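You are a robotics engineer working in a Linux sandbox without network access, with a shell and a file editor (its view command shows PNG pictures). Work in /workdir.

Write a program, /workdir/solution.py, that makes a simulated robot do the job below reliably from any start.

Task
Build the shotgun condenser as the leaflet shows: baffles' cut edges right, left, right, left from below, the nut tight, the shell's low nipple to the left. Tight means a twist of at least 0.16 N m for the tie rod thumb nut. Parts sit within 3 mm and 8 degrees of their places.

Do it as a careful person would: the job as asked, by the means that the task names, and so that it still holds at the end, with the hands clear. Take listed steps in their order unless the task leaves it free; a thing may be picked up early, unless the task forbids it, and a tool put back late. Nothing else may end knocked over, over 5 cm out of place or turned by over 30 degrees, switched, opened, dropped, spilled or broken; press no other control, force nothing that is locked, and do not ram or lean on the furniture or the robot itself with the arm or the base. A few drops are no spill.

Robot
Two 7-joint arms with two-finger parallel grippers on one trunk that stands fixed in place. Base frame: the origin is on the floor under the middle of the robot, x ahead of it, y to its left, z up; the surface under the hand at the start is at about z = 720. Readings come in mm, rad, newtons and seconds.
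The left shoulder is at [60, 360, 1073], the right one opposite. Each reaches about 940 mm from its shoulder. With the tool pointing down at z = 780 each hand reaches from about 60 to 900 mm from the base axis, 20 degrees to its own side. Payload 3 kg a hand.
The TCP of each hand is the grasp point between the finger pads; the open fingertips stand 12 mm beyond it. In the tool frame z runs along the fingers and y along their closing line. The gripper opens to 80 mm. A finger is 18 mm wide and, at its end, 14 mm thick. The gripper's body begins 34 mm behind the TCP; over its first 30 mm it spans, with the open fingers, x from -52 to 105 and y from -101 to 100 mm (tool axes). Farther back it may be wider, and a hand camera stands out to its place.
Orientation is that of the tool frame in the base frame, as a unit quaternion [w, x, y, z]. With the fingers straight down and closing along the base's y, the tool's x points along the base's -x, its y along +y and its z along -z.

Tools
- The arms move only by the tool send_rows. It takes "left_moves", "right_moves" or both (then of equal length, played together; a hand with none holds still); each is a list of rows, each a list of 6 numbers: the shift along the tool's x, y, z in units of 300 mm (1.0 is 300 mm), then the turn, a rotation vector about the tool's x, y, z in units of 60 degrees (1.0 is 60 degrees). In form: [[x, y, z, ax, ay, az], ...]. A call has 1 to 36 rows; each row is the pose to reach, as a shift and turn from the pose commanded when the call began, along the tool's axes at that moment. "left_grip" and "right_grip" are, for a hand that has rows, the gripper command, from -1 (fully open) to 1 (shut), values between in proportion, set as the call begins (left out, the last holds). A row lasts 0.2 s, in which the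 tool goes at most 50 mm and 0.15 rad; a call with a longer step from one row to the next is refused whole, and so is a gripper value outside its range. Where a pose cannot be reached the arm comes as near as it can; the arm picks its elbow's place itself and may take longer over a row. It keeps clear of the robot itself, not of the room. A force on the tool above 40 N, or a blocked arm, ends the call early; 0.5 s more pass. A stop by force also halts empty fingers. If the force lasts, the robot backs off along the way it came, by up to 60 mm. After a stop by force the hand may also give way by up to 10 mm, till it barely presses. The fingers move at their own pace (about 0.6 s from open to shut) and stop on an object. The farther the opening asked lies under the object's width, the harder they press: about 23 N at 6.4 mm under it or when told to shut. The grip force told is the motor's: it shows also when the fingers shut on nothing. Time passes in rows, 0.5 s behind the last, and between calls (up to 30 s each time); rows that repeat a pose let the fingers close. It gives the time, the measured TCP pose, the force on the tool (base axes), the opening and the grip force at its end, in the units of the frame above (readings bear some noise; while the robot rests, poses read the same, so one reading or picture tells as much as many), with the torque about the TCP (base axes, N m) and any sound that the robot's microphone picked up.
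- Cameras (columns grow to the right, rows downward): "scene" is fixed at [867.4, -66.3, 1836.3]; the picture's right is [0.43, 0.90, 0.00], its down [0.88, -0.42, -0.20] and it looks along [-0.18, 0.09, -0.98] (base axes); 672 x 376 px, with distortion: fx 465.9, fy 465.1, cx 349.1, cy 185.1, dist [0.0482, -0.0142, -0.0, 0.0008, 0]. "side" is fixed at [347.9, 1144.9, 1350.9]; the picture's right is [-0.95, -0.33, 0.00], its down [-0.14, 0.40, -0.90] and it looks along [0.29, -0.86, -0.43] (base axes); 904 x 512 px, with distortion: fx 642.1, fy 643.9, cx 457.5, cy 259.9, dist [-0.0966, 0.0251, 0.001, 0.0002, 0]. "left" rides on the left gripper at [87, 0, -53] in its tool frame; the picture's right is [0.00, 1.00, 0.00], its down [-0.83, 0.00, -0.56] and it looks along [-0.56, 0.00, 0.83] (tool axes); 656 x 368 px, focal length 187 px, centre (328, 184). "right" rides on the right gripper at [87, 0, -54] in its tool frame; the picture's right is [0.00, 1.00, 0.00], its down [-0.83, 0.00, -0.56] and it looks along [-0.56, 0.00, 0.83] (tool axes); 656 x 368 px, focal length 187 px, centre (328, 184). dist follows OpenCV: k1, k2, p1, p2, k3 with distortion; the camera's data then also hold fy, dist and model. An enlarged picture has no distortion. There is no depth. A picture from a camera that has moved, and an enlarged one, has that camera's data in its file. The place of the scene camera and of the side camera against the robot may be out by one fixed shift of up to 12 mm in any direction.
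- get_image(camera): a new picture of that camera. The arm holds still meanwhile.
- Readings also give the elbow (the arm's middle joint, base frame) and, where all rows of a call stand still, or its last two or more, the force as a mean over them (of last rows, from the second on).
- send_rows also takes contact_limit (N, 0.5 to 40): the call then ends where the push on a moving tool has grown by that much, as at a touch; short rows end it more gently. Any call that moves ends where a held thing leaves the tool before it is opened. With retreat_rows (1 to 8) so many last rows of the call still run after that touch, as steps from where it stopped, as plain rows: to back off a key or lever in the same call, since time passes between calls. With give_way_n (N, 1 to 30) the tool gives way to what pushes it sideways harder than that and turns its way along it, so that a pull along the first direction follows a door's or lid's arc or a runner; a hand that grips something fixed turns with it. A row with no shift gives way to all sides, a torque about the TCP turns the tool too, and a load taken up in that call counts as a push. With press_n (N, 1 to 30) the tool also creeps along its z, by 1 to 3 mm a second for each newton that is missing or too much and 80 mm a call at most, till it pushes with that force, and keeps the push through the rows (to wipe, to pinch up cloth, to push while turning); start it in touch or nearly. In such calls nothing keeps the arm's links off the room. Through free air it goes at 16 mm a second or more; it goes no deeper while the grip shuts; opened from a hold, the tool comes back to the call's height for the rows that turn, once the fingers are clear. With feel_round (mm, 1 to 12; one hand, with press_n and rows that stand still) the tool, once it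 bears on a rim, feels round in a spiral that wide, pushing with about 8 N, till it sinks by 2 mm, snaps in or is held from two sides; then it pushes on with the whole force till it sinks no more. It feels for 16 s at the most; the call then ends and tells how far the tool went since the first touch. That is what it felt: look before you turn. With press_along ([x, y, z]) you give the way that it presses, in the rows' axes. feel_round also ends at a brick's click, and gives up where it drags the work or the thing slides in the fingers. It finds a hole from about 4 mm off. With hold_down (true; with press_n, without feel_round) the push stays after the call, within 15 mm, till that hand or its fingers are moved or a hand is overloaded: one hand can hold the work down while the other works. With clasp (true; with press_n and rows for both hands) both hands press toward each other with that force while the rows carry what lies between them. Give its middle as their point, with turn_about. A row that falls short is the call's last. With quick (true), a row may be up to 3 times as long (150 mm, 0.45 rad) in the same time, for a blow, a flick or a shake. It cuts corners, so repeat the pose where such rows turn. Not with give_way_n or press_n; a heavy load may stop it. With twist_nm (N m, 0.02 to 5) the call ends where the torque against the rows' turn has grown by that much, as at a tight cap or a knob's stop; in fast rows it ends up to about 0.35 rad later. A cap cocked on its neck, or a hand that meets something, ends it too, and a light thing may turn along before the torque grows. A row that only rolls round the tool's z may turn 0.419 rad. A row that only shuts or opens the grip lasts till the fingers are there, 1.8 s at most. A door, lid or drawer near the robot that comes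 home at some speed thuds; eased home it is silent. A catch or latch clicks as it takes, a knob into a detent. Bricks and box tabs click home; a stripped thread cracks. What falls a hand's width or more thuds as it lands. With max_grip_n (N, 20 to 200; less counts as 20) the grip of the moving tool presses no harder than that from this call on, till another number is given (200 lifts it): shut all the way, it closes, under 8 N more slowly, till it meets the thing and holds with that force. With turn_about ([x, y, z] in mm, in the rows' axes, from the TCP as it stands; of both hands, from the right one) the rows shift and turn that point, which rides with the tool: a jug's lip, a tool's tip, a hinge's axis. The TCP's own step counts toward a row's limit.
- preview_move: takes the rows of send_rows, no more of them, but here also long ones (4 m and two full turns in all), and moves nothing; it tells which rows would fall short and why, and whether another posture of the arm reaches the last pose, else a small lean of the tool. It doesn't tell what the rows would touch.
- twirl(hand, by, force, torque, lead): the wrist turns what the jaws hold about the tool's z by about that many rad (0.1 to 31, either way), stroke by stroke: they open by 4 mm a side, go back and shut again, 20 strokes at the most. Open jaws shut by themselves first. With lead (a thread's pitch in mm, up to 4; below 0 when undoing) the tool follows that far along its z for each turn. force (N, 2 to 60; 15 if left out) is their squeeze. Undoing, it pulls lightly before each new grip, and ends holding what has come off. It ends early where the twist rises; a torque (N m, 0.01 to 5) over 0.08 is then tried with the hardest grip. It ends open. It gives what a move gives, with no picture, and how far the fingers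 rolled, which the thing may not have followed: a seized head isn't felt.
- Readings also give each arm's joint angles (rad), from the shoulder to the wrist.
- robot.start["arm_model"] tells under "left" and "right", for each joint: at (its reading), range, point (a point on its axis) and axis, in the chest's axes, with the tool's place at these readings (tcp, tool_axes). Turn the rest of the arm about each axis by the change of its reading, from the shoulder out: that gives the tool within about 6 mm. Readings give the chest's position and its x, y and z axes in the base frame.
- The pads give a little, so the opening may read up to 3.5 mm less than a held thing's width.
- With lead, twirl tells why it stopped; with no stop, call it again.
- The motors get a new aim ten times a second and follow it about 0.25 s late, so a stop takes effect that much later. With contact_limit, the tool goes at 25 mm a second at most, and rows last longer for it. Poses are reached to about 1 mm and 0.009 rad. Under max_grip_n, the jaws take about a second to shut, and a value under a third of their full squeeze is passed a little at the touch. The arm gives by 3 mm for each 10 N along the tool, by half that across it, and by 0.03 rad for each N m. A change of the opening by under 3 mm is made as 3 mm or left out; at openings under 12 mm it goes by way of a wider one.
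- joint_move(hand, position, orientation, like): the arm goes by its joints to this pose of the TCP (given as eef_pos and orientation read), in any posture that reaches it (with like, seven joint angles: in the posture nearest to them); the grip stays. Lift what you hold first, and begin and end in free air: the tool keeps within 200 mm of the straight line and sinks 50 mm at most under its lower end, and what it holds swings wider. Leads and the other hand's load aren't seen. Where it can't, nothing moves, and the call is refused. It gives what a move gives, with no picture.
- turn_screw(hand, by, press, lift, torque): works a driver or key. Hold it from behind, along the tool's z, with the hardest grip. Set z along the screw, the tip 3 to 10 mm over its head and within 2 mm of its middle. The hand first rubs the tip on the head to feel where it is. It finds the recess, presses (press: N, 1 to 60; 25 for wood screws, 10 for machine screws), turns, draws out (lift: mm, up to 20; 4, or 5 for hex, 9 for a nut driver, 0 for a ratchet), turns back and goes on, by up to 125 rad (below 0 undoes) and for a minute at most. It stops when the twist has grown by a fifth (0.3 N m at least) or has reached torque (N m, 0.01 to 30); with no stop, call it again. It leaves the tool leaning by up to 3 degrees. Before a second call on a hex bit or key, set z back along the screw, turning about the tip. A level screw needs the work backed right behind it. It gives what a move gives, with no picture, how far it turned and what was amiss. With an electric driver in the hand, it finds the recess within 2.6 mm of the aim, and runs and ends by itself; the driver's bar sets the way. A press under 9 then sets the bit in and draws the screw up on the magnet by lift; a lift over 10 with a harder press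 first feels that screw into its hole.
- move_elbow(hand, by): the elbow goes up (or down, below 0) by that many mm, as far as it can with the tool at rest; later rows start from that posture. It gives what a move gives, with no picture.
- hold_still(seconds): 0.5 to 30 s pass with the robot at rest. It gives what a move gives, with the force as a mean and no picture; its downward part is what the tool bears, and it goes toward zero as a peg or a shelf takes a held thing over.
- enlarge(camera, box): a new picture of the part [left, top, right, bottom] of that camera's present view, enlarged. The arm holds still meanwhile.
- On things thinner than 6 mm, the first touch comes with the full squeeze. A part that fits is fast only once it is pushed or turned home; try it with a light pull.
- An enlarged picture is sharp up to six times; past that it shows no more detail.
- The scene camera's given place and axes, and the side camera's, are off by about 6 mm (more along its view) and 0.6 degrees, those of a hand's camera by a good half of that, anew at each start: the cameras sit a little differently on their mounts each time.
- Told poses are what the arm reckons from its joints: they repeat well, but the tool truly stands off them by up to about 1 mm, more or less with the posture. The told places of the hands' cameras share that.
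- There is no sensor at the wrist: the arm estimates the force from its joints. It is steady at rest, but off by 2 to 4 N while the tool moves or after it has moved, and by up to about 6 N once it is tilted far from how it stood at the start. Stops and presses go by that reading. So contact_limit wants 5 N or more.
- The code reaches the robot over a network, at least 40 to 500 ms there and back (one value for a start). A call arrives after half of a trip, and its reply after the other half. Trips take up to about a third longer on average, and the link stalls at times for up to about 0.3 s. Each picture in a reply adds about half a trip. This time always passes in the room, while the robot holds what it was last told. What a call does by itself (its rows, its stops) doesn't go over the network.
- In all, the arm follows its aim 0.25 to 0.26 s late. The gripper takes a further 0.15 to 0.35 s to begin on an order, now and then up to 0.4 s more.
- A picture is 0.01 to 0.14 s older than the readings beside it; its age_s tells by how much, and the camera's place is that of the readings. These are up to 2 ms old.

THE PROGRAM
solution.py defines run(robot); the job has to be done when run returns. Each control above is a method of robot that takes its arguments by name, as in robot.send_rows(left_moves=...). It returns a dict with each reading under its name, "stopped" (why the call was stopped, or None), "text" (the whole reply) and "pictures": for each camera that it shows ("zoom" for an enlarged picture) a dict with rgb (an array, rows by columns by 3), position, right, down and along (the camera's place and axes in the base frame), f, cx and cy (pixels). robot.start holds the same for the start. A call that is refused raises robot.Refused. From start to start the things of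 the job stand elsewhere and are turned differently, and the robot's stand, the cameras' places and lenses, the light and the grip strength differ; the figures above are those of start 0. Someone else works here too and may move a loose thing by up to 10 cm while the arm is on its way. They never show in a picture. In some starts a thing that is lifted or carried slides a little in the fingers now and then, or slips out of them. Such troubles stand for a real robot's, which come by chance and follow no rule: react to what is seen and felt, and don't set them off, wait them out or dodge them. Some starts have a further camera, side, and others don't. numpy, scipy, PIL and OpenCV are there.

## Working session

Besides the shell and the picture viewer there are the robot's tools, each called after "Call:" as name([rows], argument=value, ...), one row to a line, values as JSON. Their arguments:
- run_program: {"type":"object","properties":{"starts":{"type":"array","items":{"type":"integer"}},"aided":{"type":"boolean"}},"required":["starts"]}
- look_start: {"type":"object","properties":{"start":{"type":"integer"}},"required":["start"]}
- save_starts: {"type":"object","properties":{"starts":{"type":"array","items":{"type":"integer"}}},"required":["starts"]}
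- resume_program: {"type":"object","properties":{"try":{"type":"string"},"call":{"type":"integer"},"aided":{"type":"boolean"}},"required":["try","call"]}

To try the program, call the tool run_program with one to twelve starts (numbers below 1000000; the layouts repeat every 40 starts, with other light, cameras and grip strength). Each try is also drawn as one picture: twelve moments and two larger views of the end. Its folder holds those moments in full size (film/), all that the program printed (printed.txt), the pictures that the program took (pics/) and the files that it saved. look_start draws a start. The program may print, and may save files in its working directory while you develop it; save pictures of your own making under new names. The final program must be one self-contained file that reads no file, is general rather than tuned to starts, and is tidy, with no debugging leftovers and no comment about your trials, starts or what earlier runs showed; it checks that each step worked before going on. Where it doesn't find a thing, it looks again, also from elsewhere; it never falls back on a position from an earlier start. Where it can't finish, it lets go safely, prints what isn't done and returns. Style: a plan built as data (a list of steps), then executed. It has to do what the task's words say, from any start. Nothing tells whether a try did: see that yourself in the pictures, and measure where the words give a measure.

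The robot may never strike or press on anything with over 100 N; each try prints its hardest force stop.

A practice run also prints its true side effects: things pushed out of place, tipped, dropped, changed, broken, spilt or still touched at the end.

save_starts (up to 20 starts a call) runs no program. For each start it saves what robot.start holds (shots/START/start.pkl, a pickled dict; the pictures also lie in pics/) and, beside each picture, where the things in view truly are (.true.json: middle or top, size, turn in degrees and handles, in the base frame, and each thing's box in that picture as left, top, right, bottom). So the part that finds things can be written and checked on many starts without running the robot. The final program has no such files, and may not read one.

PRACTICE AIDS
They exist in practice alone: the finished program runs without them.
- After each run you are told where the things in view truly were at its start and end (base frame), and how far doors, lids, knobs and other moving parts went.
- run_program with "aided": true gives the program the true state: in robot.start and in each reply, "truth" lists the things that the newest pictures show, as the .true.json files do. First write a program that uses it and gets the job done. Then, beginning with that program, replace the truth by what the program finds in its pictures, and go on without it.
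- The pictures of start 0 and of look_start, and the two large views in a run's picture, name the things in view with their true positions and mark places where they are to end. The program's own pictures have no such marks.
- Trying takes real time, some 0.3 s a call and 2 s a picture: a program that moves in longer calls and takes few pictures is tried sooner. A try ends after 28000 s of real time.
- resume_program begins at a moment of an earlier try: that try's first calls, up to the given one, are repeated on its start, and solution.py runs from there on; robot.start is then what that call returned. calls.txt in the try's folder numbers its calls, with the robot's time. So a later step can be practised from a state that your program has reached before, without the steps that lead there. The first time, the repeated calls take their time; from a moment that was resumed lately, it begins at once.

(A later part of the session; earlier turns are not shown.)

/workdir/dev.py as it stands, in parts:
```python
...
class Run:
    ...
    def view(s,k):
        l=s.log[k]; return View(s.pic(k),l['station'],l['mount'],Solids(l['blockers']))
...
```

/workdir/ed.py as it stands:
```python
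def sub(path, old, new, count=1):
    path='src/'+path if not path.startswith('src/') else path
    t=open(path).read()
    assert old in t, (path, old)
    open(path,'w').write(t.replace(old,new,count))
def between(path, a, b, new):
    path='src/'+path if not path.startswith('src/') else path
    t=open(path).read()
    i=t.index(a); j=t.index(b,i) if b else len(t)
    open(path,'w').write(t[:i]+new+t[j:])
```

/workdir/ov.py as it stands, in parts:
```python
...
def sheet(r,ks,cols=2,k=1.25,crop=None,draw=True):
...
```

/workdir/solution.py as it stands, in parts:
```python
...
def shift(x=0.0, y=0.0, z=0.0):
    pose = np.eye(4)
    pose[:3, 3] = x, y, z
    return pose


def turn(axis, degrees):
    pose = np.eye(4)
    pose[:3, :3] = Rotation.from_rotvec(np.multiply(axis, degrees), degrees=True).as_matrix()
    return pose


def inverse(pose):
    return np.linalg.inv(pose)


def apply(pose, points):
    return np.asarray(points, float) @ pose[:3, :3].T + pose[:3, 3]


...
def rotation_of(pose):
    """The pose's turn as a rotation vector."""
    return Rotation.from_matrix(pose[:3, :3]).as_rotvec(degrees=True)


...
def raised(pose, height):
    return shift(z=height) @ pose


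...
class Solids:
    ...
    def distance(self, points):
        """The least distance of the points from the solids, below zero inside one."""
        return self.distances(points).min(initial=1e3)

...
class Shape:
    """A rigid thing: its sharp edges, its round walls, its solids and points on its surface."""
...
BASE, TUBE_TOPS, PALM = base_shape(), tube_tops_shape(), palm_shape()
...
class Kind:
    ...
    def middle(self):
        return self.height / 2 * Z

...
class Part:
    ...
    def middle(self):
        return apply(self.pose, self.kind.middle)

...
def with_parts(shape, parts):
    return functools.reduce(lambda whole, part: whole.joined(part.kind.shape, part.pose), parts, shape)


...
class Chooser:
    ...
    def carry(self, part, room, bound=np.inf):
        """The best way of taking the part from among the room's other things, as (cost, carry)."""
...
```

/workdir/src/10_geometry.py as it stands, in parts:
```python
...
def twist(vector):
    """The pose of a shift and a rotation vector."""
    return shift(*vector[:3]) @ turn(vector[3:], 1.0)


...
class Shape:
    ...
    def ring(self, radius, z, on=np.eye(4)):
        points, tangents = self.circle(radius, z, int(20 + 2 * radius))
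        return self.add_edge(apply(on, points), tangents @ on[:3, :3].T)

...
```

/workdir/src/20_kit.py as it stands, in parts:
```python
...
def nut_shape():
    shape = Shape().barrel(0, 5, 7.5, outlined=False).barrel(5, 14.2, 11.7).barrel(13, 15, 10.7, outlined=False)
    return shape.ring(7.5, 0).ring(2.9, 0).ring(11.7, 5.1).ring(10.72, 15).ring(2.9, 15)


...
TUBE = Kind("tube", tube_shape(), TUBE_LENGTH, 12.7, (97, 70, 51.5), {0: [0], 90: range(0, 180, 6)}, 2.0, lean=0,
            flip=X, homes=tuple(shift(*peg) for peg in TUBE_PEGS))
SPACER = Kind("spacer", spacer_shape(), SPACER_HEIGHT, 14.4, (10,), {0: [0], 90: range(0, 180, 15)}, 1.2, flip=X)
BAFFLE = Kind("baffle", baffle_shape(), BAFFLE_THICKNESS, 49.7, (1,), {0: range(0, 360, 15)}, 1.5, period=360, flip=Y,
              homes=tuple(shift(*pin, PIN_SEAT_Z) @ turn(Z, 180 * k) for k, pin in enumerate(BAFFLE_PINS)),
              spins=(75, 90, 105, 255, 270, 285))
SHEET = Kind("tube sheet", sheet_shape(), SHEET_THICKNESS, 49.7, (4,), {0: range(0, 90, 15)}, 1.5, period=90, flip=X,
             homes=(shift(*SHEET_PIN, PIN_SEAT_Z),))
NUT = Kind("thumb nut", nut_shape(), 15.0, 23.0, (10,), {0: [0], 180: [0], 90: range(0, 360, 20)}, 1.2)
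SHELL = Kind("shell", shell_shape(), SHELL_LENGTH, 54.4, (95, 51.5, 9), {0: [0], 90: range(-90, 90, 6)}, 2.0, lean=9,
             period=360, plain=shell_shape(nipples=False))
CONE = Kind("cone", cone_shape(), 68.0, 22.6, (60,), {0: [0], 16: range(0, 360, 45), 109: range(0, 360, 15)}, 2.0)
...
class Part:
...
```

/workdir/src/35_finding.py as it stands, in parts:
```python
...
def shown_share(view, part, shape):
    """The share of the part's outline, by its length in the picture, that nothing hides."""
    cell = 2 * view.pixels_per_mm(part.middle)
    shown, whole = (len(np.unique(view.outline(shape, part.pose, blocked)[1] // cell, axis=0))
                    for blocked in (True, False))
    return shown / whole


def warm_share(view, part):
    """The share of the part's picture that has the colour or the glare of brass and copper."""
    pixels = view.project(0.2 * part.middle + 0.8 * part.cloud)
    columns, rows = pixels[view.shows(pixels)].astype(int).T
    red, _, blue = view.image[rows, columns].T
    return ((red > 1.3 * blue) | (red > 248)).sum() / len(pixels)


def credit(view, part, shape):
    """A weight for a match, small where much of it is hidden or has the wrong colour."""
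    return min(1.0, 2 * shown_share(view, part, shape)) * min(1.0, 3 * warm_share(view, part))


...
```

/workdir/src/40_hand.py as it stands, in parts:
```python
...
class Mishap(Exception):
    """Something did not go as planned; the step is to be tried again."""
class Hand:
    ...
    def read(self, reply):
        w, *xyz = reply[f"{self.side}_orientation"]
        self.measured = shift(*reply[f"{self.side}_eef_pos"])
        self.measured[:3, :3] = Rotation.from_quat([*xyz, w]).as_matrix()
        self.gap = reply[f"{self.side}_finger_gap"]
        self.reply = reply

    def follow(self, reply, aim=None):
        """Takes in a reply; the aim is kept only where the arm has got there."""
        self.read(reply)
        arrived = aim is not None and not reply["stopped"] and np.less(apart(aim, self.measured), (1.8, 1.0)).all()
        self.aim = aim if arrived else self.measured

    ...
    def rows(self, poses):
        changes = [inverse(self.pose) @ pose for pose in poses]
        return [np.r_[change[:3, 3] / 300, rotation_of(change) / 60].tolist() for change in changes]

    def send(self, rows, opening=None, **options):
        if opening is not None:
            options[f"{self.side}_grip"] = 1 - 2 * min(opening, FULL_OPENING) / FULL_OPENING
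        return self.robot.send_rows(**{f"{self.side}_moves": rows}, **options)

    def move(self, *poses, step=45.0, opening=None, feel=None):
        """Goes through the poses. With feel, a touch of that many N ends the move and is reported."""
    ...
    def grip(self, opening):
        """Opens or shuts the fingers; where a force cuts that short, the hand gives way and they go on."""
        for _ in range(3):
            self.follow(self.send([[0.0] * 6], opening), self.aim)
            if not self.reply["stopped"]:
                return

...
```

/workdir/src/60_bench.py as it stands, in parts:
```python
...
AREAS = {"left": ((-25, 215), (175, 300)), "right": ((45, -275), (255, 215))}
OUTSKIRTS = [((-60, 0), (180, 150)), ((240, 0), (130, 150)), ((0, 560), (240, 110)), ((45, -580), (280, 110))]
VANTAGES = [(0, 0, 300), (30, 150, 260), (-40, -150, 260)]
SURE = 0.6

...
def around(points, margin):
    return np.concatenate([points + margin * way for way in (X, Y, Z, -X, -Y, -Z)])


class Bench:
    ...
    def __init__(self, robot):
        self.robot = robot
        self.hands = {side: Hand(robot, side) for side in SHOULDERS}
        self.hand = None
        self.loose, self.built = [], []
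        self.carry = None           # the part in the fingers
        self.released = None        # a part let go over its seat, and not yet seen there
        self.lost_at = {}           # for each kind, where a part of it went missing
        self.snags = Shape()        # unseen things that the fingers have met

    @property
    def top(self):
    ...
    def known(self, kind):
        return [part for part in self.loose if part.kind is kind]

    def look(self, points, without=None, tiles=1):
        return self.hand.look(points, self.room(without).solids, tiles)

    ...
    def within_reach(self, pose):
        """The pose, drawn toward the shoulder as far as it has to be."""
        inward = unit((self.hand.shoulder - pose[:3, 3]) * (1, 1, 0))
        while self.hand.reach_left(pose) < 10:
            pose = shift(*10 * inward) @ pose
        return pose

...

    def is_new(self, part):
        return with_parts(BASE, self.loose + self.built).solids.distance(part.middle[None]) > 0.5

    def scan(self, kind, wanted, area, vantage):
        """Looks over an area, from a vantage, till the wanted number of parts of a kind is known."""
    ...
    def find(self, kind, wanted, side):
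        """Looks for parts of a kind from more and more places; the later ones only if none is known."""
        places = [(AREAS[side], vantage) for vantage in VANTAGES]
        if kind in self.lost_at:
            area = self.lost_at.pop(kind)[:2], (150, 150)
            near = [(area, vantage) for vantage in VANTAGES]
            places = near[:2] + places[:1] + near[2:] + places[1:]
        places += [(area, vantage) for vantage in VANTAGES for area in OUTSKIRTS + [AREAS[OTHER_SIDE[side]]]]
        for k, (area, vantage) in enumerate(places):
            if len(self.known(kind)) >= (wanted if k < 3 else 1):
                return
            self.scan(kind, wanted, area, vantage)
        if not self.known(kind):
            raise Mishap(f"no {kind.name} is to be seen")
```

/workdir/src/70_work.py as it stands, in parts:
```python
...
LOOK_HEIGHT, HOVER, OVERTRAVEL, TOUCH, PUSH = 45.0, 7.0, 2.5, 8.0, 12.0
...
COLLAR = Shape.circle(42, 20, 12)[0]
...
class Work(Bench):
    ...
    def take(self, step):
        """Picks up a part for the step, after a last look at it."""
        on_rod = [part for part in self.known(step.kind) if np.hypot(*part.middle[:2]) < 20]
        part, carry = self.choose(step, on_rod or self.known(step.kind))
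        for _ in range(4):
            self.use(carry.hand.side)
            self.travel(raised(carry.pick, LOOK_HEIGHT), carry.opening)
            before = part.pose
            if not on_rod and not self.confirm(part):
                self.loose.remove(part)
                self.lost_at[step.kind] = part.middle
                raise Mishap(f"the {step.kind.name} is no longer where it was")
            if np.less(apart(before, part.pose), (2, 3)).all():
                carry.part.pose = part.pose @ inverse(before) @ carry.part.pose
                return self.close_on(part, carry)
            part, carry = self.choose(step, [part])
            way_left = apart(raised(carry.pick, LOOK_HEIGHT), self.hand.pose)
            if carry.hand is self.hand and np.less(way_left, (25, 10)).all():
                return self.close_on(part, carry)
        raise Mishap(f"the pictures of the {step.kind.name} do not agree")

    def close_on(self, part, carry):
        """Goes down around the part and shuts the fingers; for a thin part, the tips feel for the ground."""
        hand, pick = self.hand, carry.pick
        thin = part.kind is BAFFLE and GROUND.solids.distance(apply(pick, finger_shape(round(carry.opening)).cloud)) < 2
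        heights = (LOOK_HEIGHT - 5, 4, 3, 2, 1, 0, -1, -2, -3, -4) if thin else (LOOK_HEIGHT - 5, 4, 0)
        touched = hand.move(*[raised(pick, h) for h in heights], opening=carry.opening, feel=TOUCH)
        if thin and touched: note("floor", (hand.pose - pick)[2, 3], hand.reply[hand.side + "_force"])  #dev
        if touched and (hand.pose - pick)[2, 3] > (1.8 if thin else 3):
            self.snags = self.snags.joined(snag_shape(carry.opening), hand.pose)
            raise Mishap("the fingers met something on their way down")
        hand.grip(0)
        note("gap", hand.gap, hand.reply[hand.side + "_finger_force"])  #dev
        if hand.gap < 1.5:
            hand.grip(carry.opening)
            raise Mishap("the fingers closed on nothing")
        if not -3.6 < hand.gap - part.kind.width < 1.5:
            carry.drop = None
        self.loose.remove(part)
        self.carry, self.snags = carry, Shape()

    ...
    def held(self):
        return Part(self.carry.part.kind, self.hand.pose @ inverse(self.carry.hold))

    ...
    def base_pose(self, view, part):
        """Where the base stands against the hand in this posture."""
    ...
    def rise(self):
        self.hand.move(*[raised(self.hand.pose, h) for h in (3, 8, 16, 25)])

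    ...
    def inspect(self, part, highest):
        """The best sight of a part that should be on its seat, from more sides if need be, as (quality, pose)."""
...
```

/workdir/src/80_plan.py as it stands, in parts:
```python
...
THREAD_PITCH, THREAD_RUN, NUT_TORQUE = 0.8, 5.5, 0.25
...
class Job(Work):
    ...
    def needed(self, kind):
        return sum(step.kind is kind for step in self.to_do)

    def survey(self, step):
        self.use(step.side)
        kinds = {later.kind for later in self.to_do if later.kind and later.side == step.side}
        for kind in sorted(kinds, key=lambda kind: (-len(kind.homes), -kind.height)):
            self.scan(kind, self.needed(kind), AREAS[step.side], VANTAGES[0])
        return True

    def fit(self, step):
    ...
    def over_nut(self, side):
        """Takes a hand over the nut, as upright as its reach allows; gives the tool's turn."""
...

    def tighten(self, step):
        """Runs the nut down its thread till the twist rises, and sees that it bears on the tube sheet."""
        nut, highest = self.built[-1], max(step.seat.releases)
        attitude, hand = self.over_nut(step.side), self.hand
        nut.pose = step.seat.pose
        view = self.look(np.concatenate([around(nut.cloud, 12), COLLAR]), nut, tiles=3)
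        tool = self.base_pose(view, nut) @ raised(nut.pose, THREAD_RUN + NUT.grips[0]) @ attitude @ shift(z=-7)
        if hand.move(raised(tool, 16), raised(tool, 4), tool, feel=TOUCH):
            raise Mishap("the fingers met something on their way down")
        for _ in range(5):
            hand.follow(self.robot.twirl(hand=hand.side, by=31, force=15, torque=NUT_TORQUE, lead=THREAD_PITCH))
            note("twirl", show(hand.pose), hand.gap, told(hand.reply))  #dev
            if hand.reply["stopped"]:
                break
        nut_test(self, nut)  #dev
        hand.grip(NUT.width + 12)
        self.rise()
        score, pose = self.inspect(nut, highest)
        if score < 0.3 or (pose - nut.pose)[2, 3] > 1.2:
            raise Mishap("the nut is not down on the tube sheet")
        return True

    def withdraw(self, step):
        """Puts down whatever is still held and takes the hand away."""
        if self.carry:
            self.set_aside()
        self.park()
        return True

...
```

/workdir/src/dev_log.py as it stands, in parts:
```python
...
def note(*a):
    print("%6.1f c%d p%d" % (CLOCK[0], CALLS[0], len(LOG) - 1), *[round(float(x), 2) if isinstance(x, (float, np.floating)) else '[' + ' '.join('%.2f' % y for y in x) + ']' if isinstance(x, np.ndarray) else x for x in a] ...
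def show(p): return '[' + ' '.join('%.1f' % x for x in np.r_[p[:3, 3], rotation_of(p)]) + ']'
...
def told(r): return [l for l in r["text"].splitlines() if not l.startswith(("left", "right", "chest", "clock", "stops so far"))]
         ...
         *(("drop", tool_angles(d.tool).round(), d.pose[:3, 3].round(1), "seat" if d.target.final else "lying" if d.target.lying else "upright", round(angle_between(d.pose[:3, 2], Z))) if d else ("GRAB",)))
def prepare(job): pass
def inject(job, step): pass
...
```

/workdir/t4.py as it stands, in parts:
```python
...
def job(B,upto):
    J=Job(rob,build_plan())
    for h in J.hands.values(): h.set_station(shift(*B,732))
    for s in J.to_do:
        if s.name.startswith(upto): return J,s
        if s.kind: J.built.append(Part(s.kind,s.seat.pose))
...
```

```bash
cd /workdir && cat > p1.py <<'EOF'
from ed import *
sub('35_finding.py','''    """A weight for a match, small where much of it is hidden or has the wrong colour."""
    return min(1.0, 2 * shown_share(view, part, shape)) * min(1.0, 3 * warm_share(view, part))
''','''    """A weight for a match, small where much of it is hidden or where a lying part has the wrong colour."""
    colour = min(1.0, 3 * warm_share(view, part)) if 45 < part.tilt < 135 else 1.0
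    return colour * min(1.0, 2 * shown_share(view, part, shape))
''')
sub('20_kit.py','''    return shape.ring(7.5, 0).ring(2.9, 0).ring(11.7, 5.1).ring(10.72, 15).ring(2.9, 15)
''','''    for radius, z in ((2.9, 0), (3.7, 0), (7.5, 0), (7.5, 5), (11.7, 5.1), (10.72, 15), (2.9, 15)):
        shape.ring(radius, z)
    return shape
''')
EOF
python3 p1.py
cat > t12.py <<'EOF'
from dev import *
import re
from multiprocessing import Pool
KINDS={k.name:k for k in (TUBE,SPACER,BAFFLE,SHEET,NUT,SHELL,CONE)}
def one(d):
    r=Run(d); res={}
    for l in open(d+'/notes.txt'):
        m=re.match(r'\s*\S+ c\d+ p(\d+) confirm (.*) ([\d.]+) \[.*-> \[(.*)\]',l)
        if not m or float(m[3])<0.5: continue
        k=int(m[1]); kind=KINDS[m[2]]; p=Part(kind,twist(np.array(m[4].split(),float)))
        if not 45<p.tilt<135: continue
        v=r.view(k)
        res.setdefault(kind.name,[]).append((float(m[3]),round(float(warm_share(v,p)),2),round(shown_share(v,p,kind.plain or kind.shape),2),k))
    return d[5:]+' '+str(res)
if __name__=='__main__':
    for l in Pool(2).imap(one,sorted(glob.glob('runs/01[012]_*'))): print(l)
EOF
python3 t12.py; cat t11.py | head -60
```

```text
010_start2 {}
010_start3 {}
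011_start0 {}
011_start2 {}
011_start3 {}
012_start0 {}
012_start1 {'shell': [(0.76, 0.99, 1.0, 12), (0.73, 0.96, 1.0, 159)], 'spacer': [(0.78, 0.98, 1.0, 44), (0.77, 1.0, 1.0, 143)]}
012_start10 {'shell': [(0.71, 0.99, 1.0, 8), (0.69, 0.98, 1.0, 125)]}
012_start16 {}
012_start17 {'spacer': [(0.57, 0.0, 1.0, 39)]}
012_start19 {}
012_start21 {'spacer': [(0.71, 0.0, 1.0, 42)]}
012_start23 {}
012_start4 {'shell': [(0.75, 0.98, 1.0, 8)], 'spacer': [(0.98, 0.95, 0.27, 40)]}
012_start5 {'shell': [(0.66, 0.97, 1.0, 8)]}
012_start6 {}
012_start7 {}
from dev import *
import dev
def variants():
    def body(): return Shape().barrel(0, 5, 7.5, outlined=False).barrel(5, 14.2, 11.7).barrel(13, 15, 10.7, outlined=False)
    yield 'old',nut_shape()
    yield 'a',body().ring(7.5,0).ring(2.9,0).ring(11.7,5.1).ring(10.72,15).ring(2.9,15).ring(3.7,0).ring(7.5,5)
    yield 'b',body().ring(7.5,0).ring(2.9,0).ring(11.7,5.1).ring(10.72,15).ring(2.9,15).ring(3.7,0).ring(7.5,5).ring(11.7,14.2)
    yield 'c',body().ring(7.5,0).ring(2.9,0).ring(10.72,5).ring(10.72,15).ring(2.9,15).ring(3.7,0).ring(7.5,5).ring(11.7,14.2).ring(11.7,5.8)
    yield 'd',body().ring(7.5,0).ring(2.9,0).ring(10.72,5).ring(10.72,15).ring(2.9,15).ring(3.7,0).ring(7.5,5).ring(11.7,14.2)
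r=Run('runs/012_start0'); r1=Run('runs/012_start1'); r2=Run('runs/012_start10')
for n,sh in variants():
    NUT.shape=sh; out=[n]
    for k in (117,118,121,122):
        v=r.view(k)
        out.append('%.2f/%.2f'%(settled(v,Part(NUT,shift(-204,-298,3)@turn(Y,180)))[0],settled(v,Part(NUT,shift(-203.8,-298.8,-12)))[0]))
    for rr,k,p in ((r,18,(-150.5,-310,0)),(r,114,(-152.6,-309.8,0)),(r1,155,(-46.8,-331.2,0)),(r2,121,(-66.7,-350.8,0))):
        v=rr.view(k); out.append('up %.2f/%.2f'%(settled(v,Part(NUT,shift(*p)))[0],settled(v,Part(NUT,shift(*p)@shift(z=15)@turn(Y,180)))[0]))
    for rr,k in ((r1,156),(r1,157),(r1,158),(r2,123),(r2,124)):
        v=rr.view(k); e=rr.log[k]['extra']; out.append('%.2f'%quality([v],sh,refine([v],sh,e['held'][1],(.5,.5,.5,.5,.5,0))))
    print(*out)
```

```bash
cd /workdir && cat > p1.py <<'EOF'
from ed import *
# ghosts and vantages
sub('60_bench.py','''OUTSKIRTS = [((-60, 0), (180, 150)), ((240, 0), (130, 150)), ((0, 560), (240, 110)), ((45, -580), (280, 110))]
VANTAGES = [(0, 0, 300), (30, 150, 260), (-40, -150, 260)]
''','''OUTSKIRTS = [((-60, 0), (180, 150)), ((240, 0), (130, 150)), ((0, 520), (240, 130)), ((45, -560), (280, 130))]
VANTAGES = [(0, 0, 300), (30, 240, 260), (-40, -240, 260)]
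''')
sub('60_bench.py','''        self.snags = Shape()        # unseen things that the fingers have met
''','''        self.snags = Shape()        # unseen things that the fingers have met
        self.ghosts = []            # parts that were seen, but then were not there
''')
sub('60_bench.py','''    def is_new(self, part):
        return with_parts(BASE, self.loose + self.built).solids.distance(part.middle[None]) > 0.5
''','''    def forget(self, part):
        """Notes that a part is not where it was thought to be."""
        self.loose.remove(part)
        self.ghosts.append(part)
        self.lost_at[part.kind] = part.middle

    def is_new(self, part):
        """Whether a sighting is neither of a known thing nor one that has misled twice."""
        misled = sum(ghost.kind is part.kind and np.linalg.norm(ghost.middle - part.middle) < 5
                     and abs(ghost.tilt - part.tilt) < 30 for ghost in self.ghosts)
        return misled < 2 and with_parts(BASE, self.loose + self.built).solids.distance(part.middle[None]) > 0.5
''')
sub('60_bench.py','''        if not self.known(kind):
            raise Mishap(f"no {kind.name} is to be seen")''','''        if not self.known(kind):
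            self.ghosts = []
            raise Mishap(f"no {kind.name} is to be seen")''')
sub('70_work.py','''                self.loose.remove(part)
                self.lost_at[step.kind] = part.middle
                raise Mishap(f"the {step.kind.name} is no longer where it was")''','''                self.forget(part)
                raise Mishap(f"the {step.kind.name} is no longer where it was")''')
sub('70_work.py','''            hand.grip(carry.opening)
            raise Mishap("the fingers closed on nothing")''','''            hand.grip(carry.opening)
            self.forget(part)
            raise Mishap("the fingers closed on nothing")''')
sub('80_plan.py','''        for kind in sorted(kinds, key=lambda kind: (-len(kind.homes), -kind.height)):
            self.scan(kind, self.needed(kind), AREAS[step.side], VANTAGES[0])
        return True
''','''        for vantage in VANTAGES:
            for kind in sorted(kinds, key=lambda kind: (-len(kind.homes), -kind.height)):
                if len(self.known(kind)) < self.needed(kind):
                    self.scan(kind, self.needed(kind), AREAS[step.side], vantage)
        return True
''')
between('80_plan.py','    def tighten(self, step):','    def withdraw(','''    def tighten(self, step):
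        """Runs the nut down its thread, tries its twist and sees that it bears on the tube sheet."""
        nut = self.built[-1]
        attitude, hand = self.over_nut(step.side), self.hand
        nut.pose = step.seat.pose
        view = self.look(np.concatenate([around(nut.cloud, 12), COLLAR]), nut, tiles=3)
        tool = self.base_pose(view, nut) @ raised(nut.pose, NUT.grips[0]) @ attitude @ shift(z=-7.5)
        if hand.move(raised(tool, 22), raised(tool, 4), tool, feel=TOUCH):
            raise Mishap("the fingers met something on their way down")
        for _ in range(3):
            bears = hand.twirl(NUT_TORQUE, THREAD_PITCH)
            hand.move(tool, opening=NUT.width + 12)
            if bears:
                break
        hand.grip(0)
        tight = hand.roll(60, NUT_TORQUE)
        nut_test(self, nut, tool)  #dev
        hand.grip(NUT.width + 12)
        self.rise()
        score, pose = self.inspect(nut, max(step.seat.releases))
        if score < 0.3 or (pose - nut.pose)[2, 3] > 1.2 or not tight:
            raise Mishap("the nut is not tight on the tube sheet")
        return True

''')
sub('40_hand.py','''    def look(self, points''','''    def twirl(self, torque, pitch):
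        """Turns a nut down its thread, stroke by stroke; tells whether the twist has risen."""
        self.follow(self.robot.twirl(hand=self.side, by=31, force=15, torque=torque, lead=pitch))
        note("twirl", show(self.pose), self.gap, told(self.reply))  #dev
        return bool(self.reply["stopped"])

    def roll(self, degrees, torque):
        """Turns the tool slowly about its own axis; tells whether it has met that much twist."""
        before = self.pose  #dev
        poses = [self.pose @ turn(Z, angle) for angle in np.linspace(0, degrees, 31)[1:]]
        self.follow(self.send(self.rows(poses), twist_nm=torque))
        note("roll", torque, rotation_of(inverse(before) @ self.pose)[2], self.gap, self.reply[self.side + "_finger_force"], self.reply[self.side + "_moment"], self.reply["stopped"])  #dev
        return "torque" in (self.reply["stopped"] or "")

    def look(self, points''')
between('dev_log.py','def prepare(job): pass',None,'''import random
RNG = random.Random(1); DEV = dict(inject=False, nut=False, strip=False)
def prepare(job):
    key = [round(x) for x in job.robot.start["left_eef_pos"] + job.robot.start["right_eef_pos"]] if isinstance(job.robot.start["left_eef_pos"], list) else [round(x) for x in np.r_[job.robot.start["left_eef_pos"], job.robot.start["right_eef_pos"]]]
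    for name in DEV: DEV[name] = any(np.abs(np.subtract(k, key)).max() <= 1 for k in KEYS.get(name, []))
    RNG.seed(sum(key) + KEYS.get("seed", 0)); note("DEV", DEV)
DROPPED = set()
def inject(job, step):
    if not DEV["inject"] or step.name in DROPPED or RNG.random() > (0.22 if step.kind in (TUBE, SPACER, BAFFLE) else 0.4): return
    DROPPED.add(step.name); hand = job.hand
    h, a, r = RNG.uniform(60, 180), RNG.uniform(0, 360), RNG.uniform(0, 30)
    start = hand.pose; end = shift(*apply(turn(Z, a), (r, 0, h))) @ start
    hand.move(*[raised(start, k) for k in (2, 5, 10, 18, 30, 55)], job.within_reach(end))
    note("INJECT", step.name, h, job.held.middle)
    hand.grip(min(80, hand.gap + 4))
    raise Mishap("injected drop")
def nut_test(job, nut, tool):
    if not DEV["nut"]: return
    hand = job.hand; DEV["nut"] = False
    def snap(tag):
        hand.grip(NUT.width + 12); hand.move(tool); job.look(around(nut.cloud, 3), nut); note("NUTPIC", tag)
    snap("start")
    for torque, angle in ((0.16, 20), (0.35, 40), (0.6, 40), (2.0, 40)):
        hand.grip(0); note("Mz0", hand.reply[hand.side + "_moment"]); hand.roll(angle, torque)
        hand.follow(job.robot.hold_still(seconds=0.6)); note("Mz", hand.reply[hand.side + "_moment"]); snap(torque)
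    if DEV["strip"]:
        hand.follow(job.robot.twirl(hand=hand.side, by=6, force=60, torque=3, lead=0.8)); note("STRIP", told(hand.reply)); snap("strip")
        hand.grip(0); hand.roll(40, 0.25)
''')
EOF
python3 p1.py
cat > build.py <<'EOF'
import sys,glob,re,pickle
parts=sorted(glob.glob('src/[0-9]*.py'))
text='\n'.join(open(p).read().rstrip('\n')+'\n\n' for p in parts).rstrip('\n')+'\n'
if sys.argv[1:]==['final']:
    text=''.join(l for l in text.splitlines(True) if not l.rstrip().endswith('#dev'))
else:
    keys={}
    for a in sys.argv[1:]:
        if a.startswith('seed='): keys['seed']=int(a[5:])
        elif '=' in a:
            n,v=a.split('='); keys[n]=[]
            for s in v.split(','):
                st=pickle.load(open(f'shots/{s}/start.pkl','rb')); keys[n].append([round(float(x)) for x in list(st['left_eef_pos'])+list(st['right_eef_pos'])])
    text+=f'\nKEYS = {keys!r}\n'
    for n in ['dev_log']+[a for a in sys.argv[1:] if '=' not in a]: text+='\n'+open(f'src/{n}.py').read()
open('solution.py','w').write(text); compile(text,'solution.py','exec'); print(len(text.splitlines()),'lines')
EOF
python3 build.py inject=2,3,6,7,8 nut=0,1,4,5,10,16,23 strip=1,10 && grep -n '^KEYS' solution.py; python3 -m pyflakes solution.py 2>&1 | head; timeout 500 python3 t4.py 2>&1 | tail -30
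```

```text
1821 lines
1754:KEYS = {'inject': [[530, 397, 1037, 406, -58, 1074], [598, 304, 1039, 655, -175, 1063], [449, 361, 1009, 589, -112, 1041], [541, 224, 1006, 561, -253, 1020], [485, 294, 1067, 665, -128, 1062]], 'nut': [[599, 350, 984, 584, -213, 1030], [583, 288, 994, 597, -202, 989], [475, 221, 1051, 572, -219, 1061], [445, 274, 993, 629, -176, 999], [565, 288, 1021, 548, -161, 1031], [464, 274, 1086, 605, -203, 983], [494, 243, 1067, 553, -114, 1006]], 'strip': [[583, 288, 994, 597, -202, 989], [565, 288, 1021, 548, -161, 1031]]}
python3.13: No module named pyflakes
   right pick [90. 28.  0.] hold -62 [-11.   0.  97.] open 25 drop [-45. -62.   0.] at [ 11. -11.  36.] tilt 0 seat 1.5s
(785, 5) tube 2 [-130.0, 200.0, 6.0] tilt 90 yaw 0
   left pick [-180.  -45.   -0.] hold 45 [ -3.   0. 104.] open 25 drop [-60.  45.   0.] at [ 11. -11.  42.] tilt 0 seat 3.0s
(785, 5) tube 2 [-130.0, 200.0, 6.0] tilt 90 yaw 90
   left pick [-90. -45.  -0.] hold 45 [-11.   0. 100.] open 25 drop [-30.  45.   0.] at [-125.    0.    0.] tilt 0 stand 1.9s
   left pick [-30.  16.   0.] hold 16 [  4.   0. 102.] open 25 drop [-45.  16.   0.] at [ 11. -11.  36.] tilt 0 seat 3.1s
(735, -95) cone [163.0, -308.0, 29.0] tilt 16 yaw 0
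   right pick [-0. 20. -0.] hold 36 [-2.  0. 63.] open 35 drop [ 0. 36.  0.] at [-125. -230.   -0.] tilt 0 stand 1.0s
   right pick [ 0. -0.  0.] hold -0 [ 0.  0. 64.] open 35 drop [15. -0.  0.] at [  0.   0. 123.] tilt 0 seat 1.5s
(735, -95) cone [0.0, -358.0, 22.0] tilt 109 yaw 0
   right pick [ 0. -2. -0.] hold 107 [-4.  0. 59.] open 35 drop [ 0. -2.  0.] at [-157. -230.   33.] tilt 109 stand 0.1s
   right pick [  0. -47.   0.] hold 62 [-6.  0. 63.] open 35 drop [30. 53. -0.] at [-130.   -3.    4.] tilt 9 stand 1.8s
   right pick [30. -0. -0.] hold -0 [ 0.  0. 64.] open 35 drop [15. -0.  0.] at [  0.   0. 123.] tilt 0 seat 1.6s
(635, -45) cone [0.0, -358.0, 22.0] tilt 109 yaw 140
   right pick [140. -47.  -0.] hold 62 [-6.  0. 63.] open 35 drop [30. 53. -0.] at [-130.   -3.    4.] tilt 9 stand 0.8s
   right pick [30. -0. -0.] hold -0 [ 0.  0. 64.] open 35 drop [30. -0.  0.] at [  0.   0. 123.] tilt 0 seat 1.1s
(635, -45) baffle 2 [-50.0, 120.0, 1.0] tilt 0 yaw 0
   left pick [-45.  -0.   0.] hold -0 [ 0.  0. 13.] open 62 drop [-75.  -0.   0.] at [  0.   0. 125.] tilt 0 seat 0.4s
(635, -45) baffle 2 [22.0, 135.0, 10.0] tilt 22 yaw 180
   left pick [-0. -0.  0.] hold -22 [-1. -6.  4.] open 50 GRAB 0.8s
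(635, -45) tube sheet [-110.0, -130.0, 3.0] tilt 0 yaw 0
   right pick [45. -0.  0.] hold -0 [ 0.  0. 14.] open 62 drop [15. -0.  0.] at [  0.   0. 133.] tilt 0 seat 2.5s
(635, -45) thumb nut [-100.0, -130.0, 12.0] tilt 90 yaw 30
   right pick [-150.   20.    0.] hold -70 [-6.  0. 15.] open 35 drop [150. -52.  -0.] at [-127.  231.    2.] tilt 18 stand 1.9s
   right pick [45.  0. -0.] hold -0 [ 0.  0. 17.] open 35 drop [30. -0.  0.] at [  0.   0. 144.] tilt 0 seat 0.8s
(635, -45) thumb nut [-100.0, -130.0, 8.0] tilt 180 yaw 30
   right pick [15. 35.  0.] hold -145 [ 1.  0. -1.] open 35 drop [-90. -37.   0.] at [-125. -237.   15.] tilt 108 stand 2.5s
   right pick [ 90. -45.  -0.] hold 45 [ 7.  2. 13.] open 35 drop [30. 45. -0.] at [ -0.  -0. 144.] tilt 0 seat 0.3s
(735, -95) tube 1 [80.0, 360.0, 52.0] tilt 0 yaw 0
   left pick [ 60. -16.   0.] hold -16 [  1.   1. 101.] open 25 drop [-150.  -16.   -0.] at [11. 11. 36.] tilt 0 seat 2.5s
```

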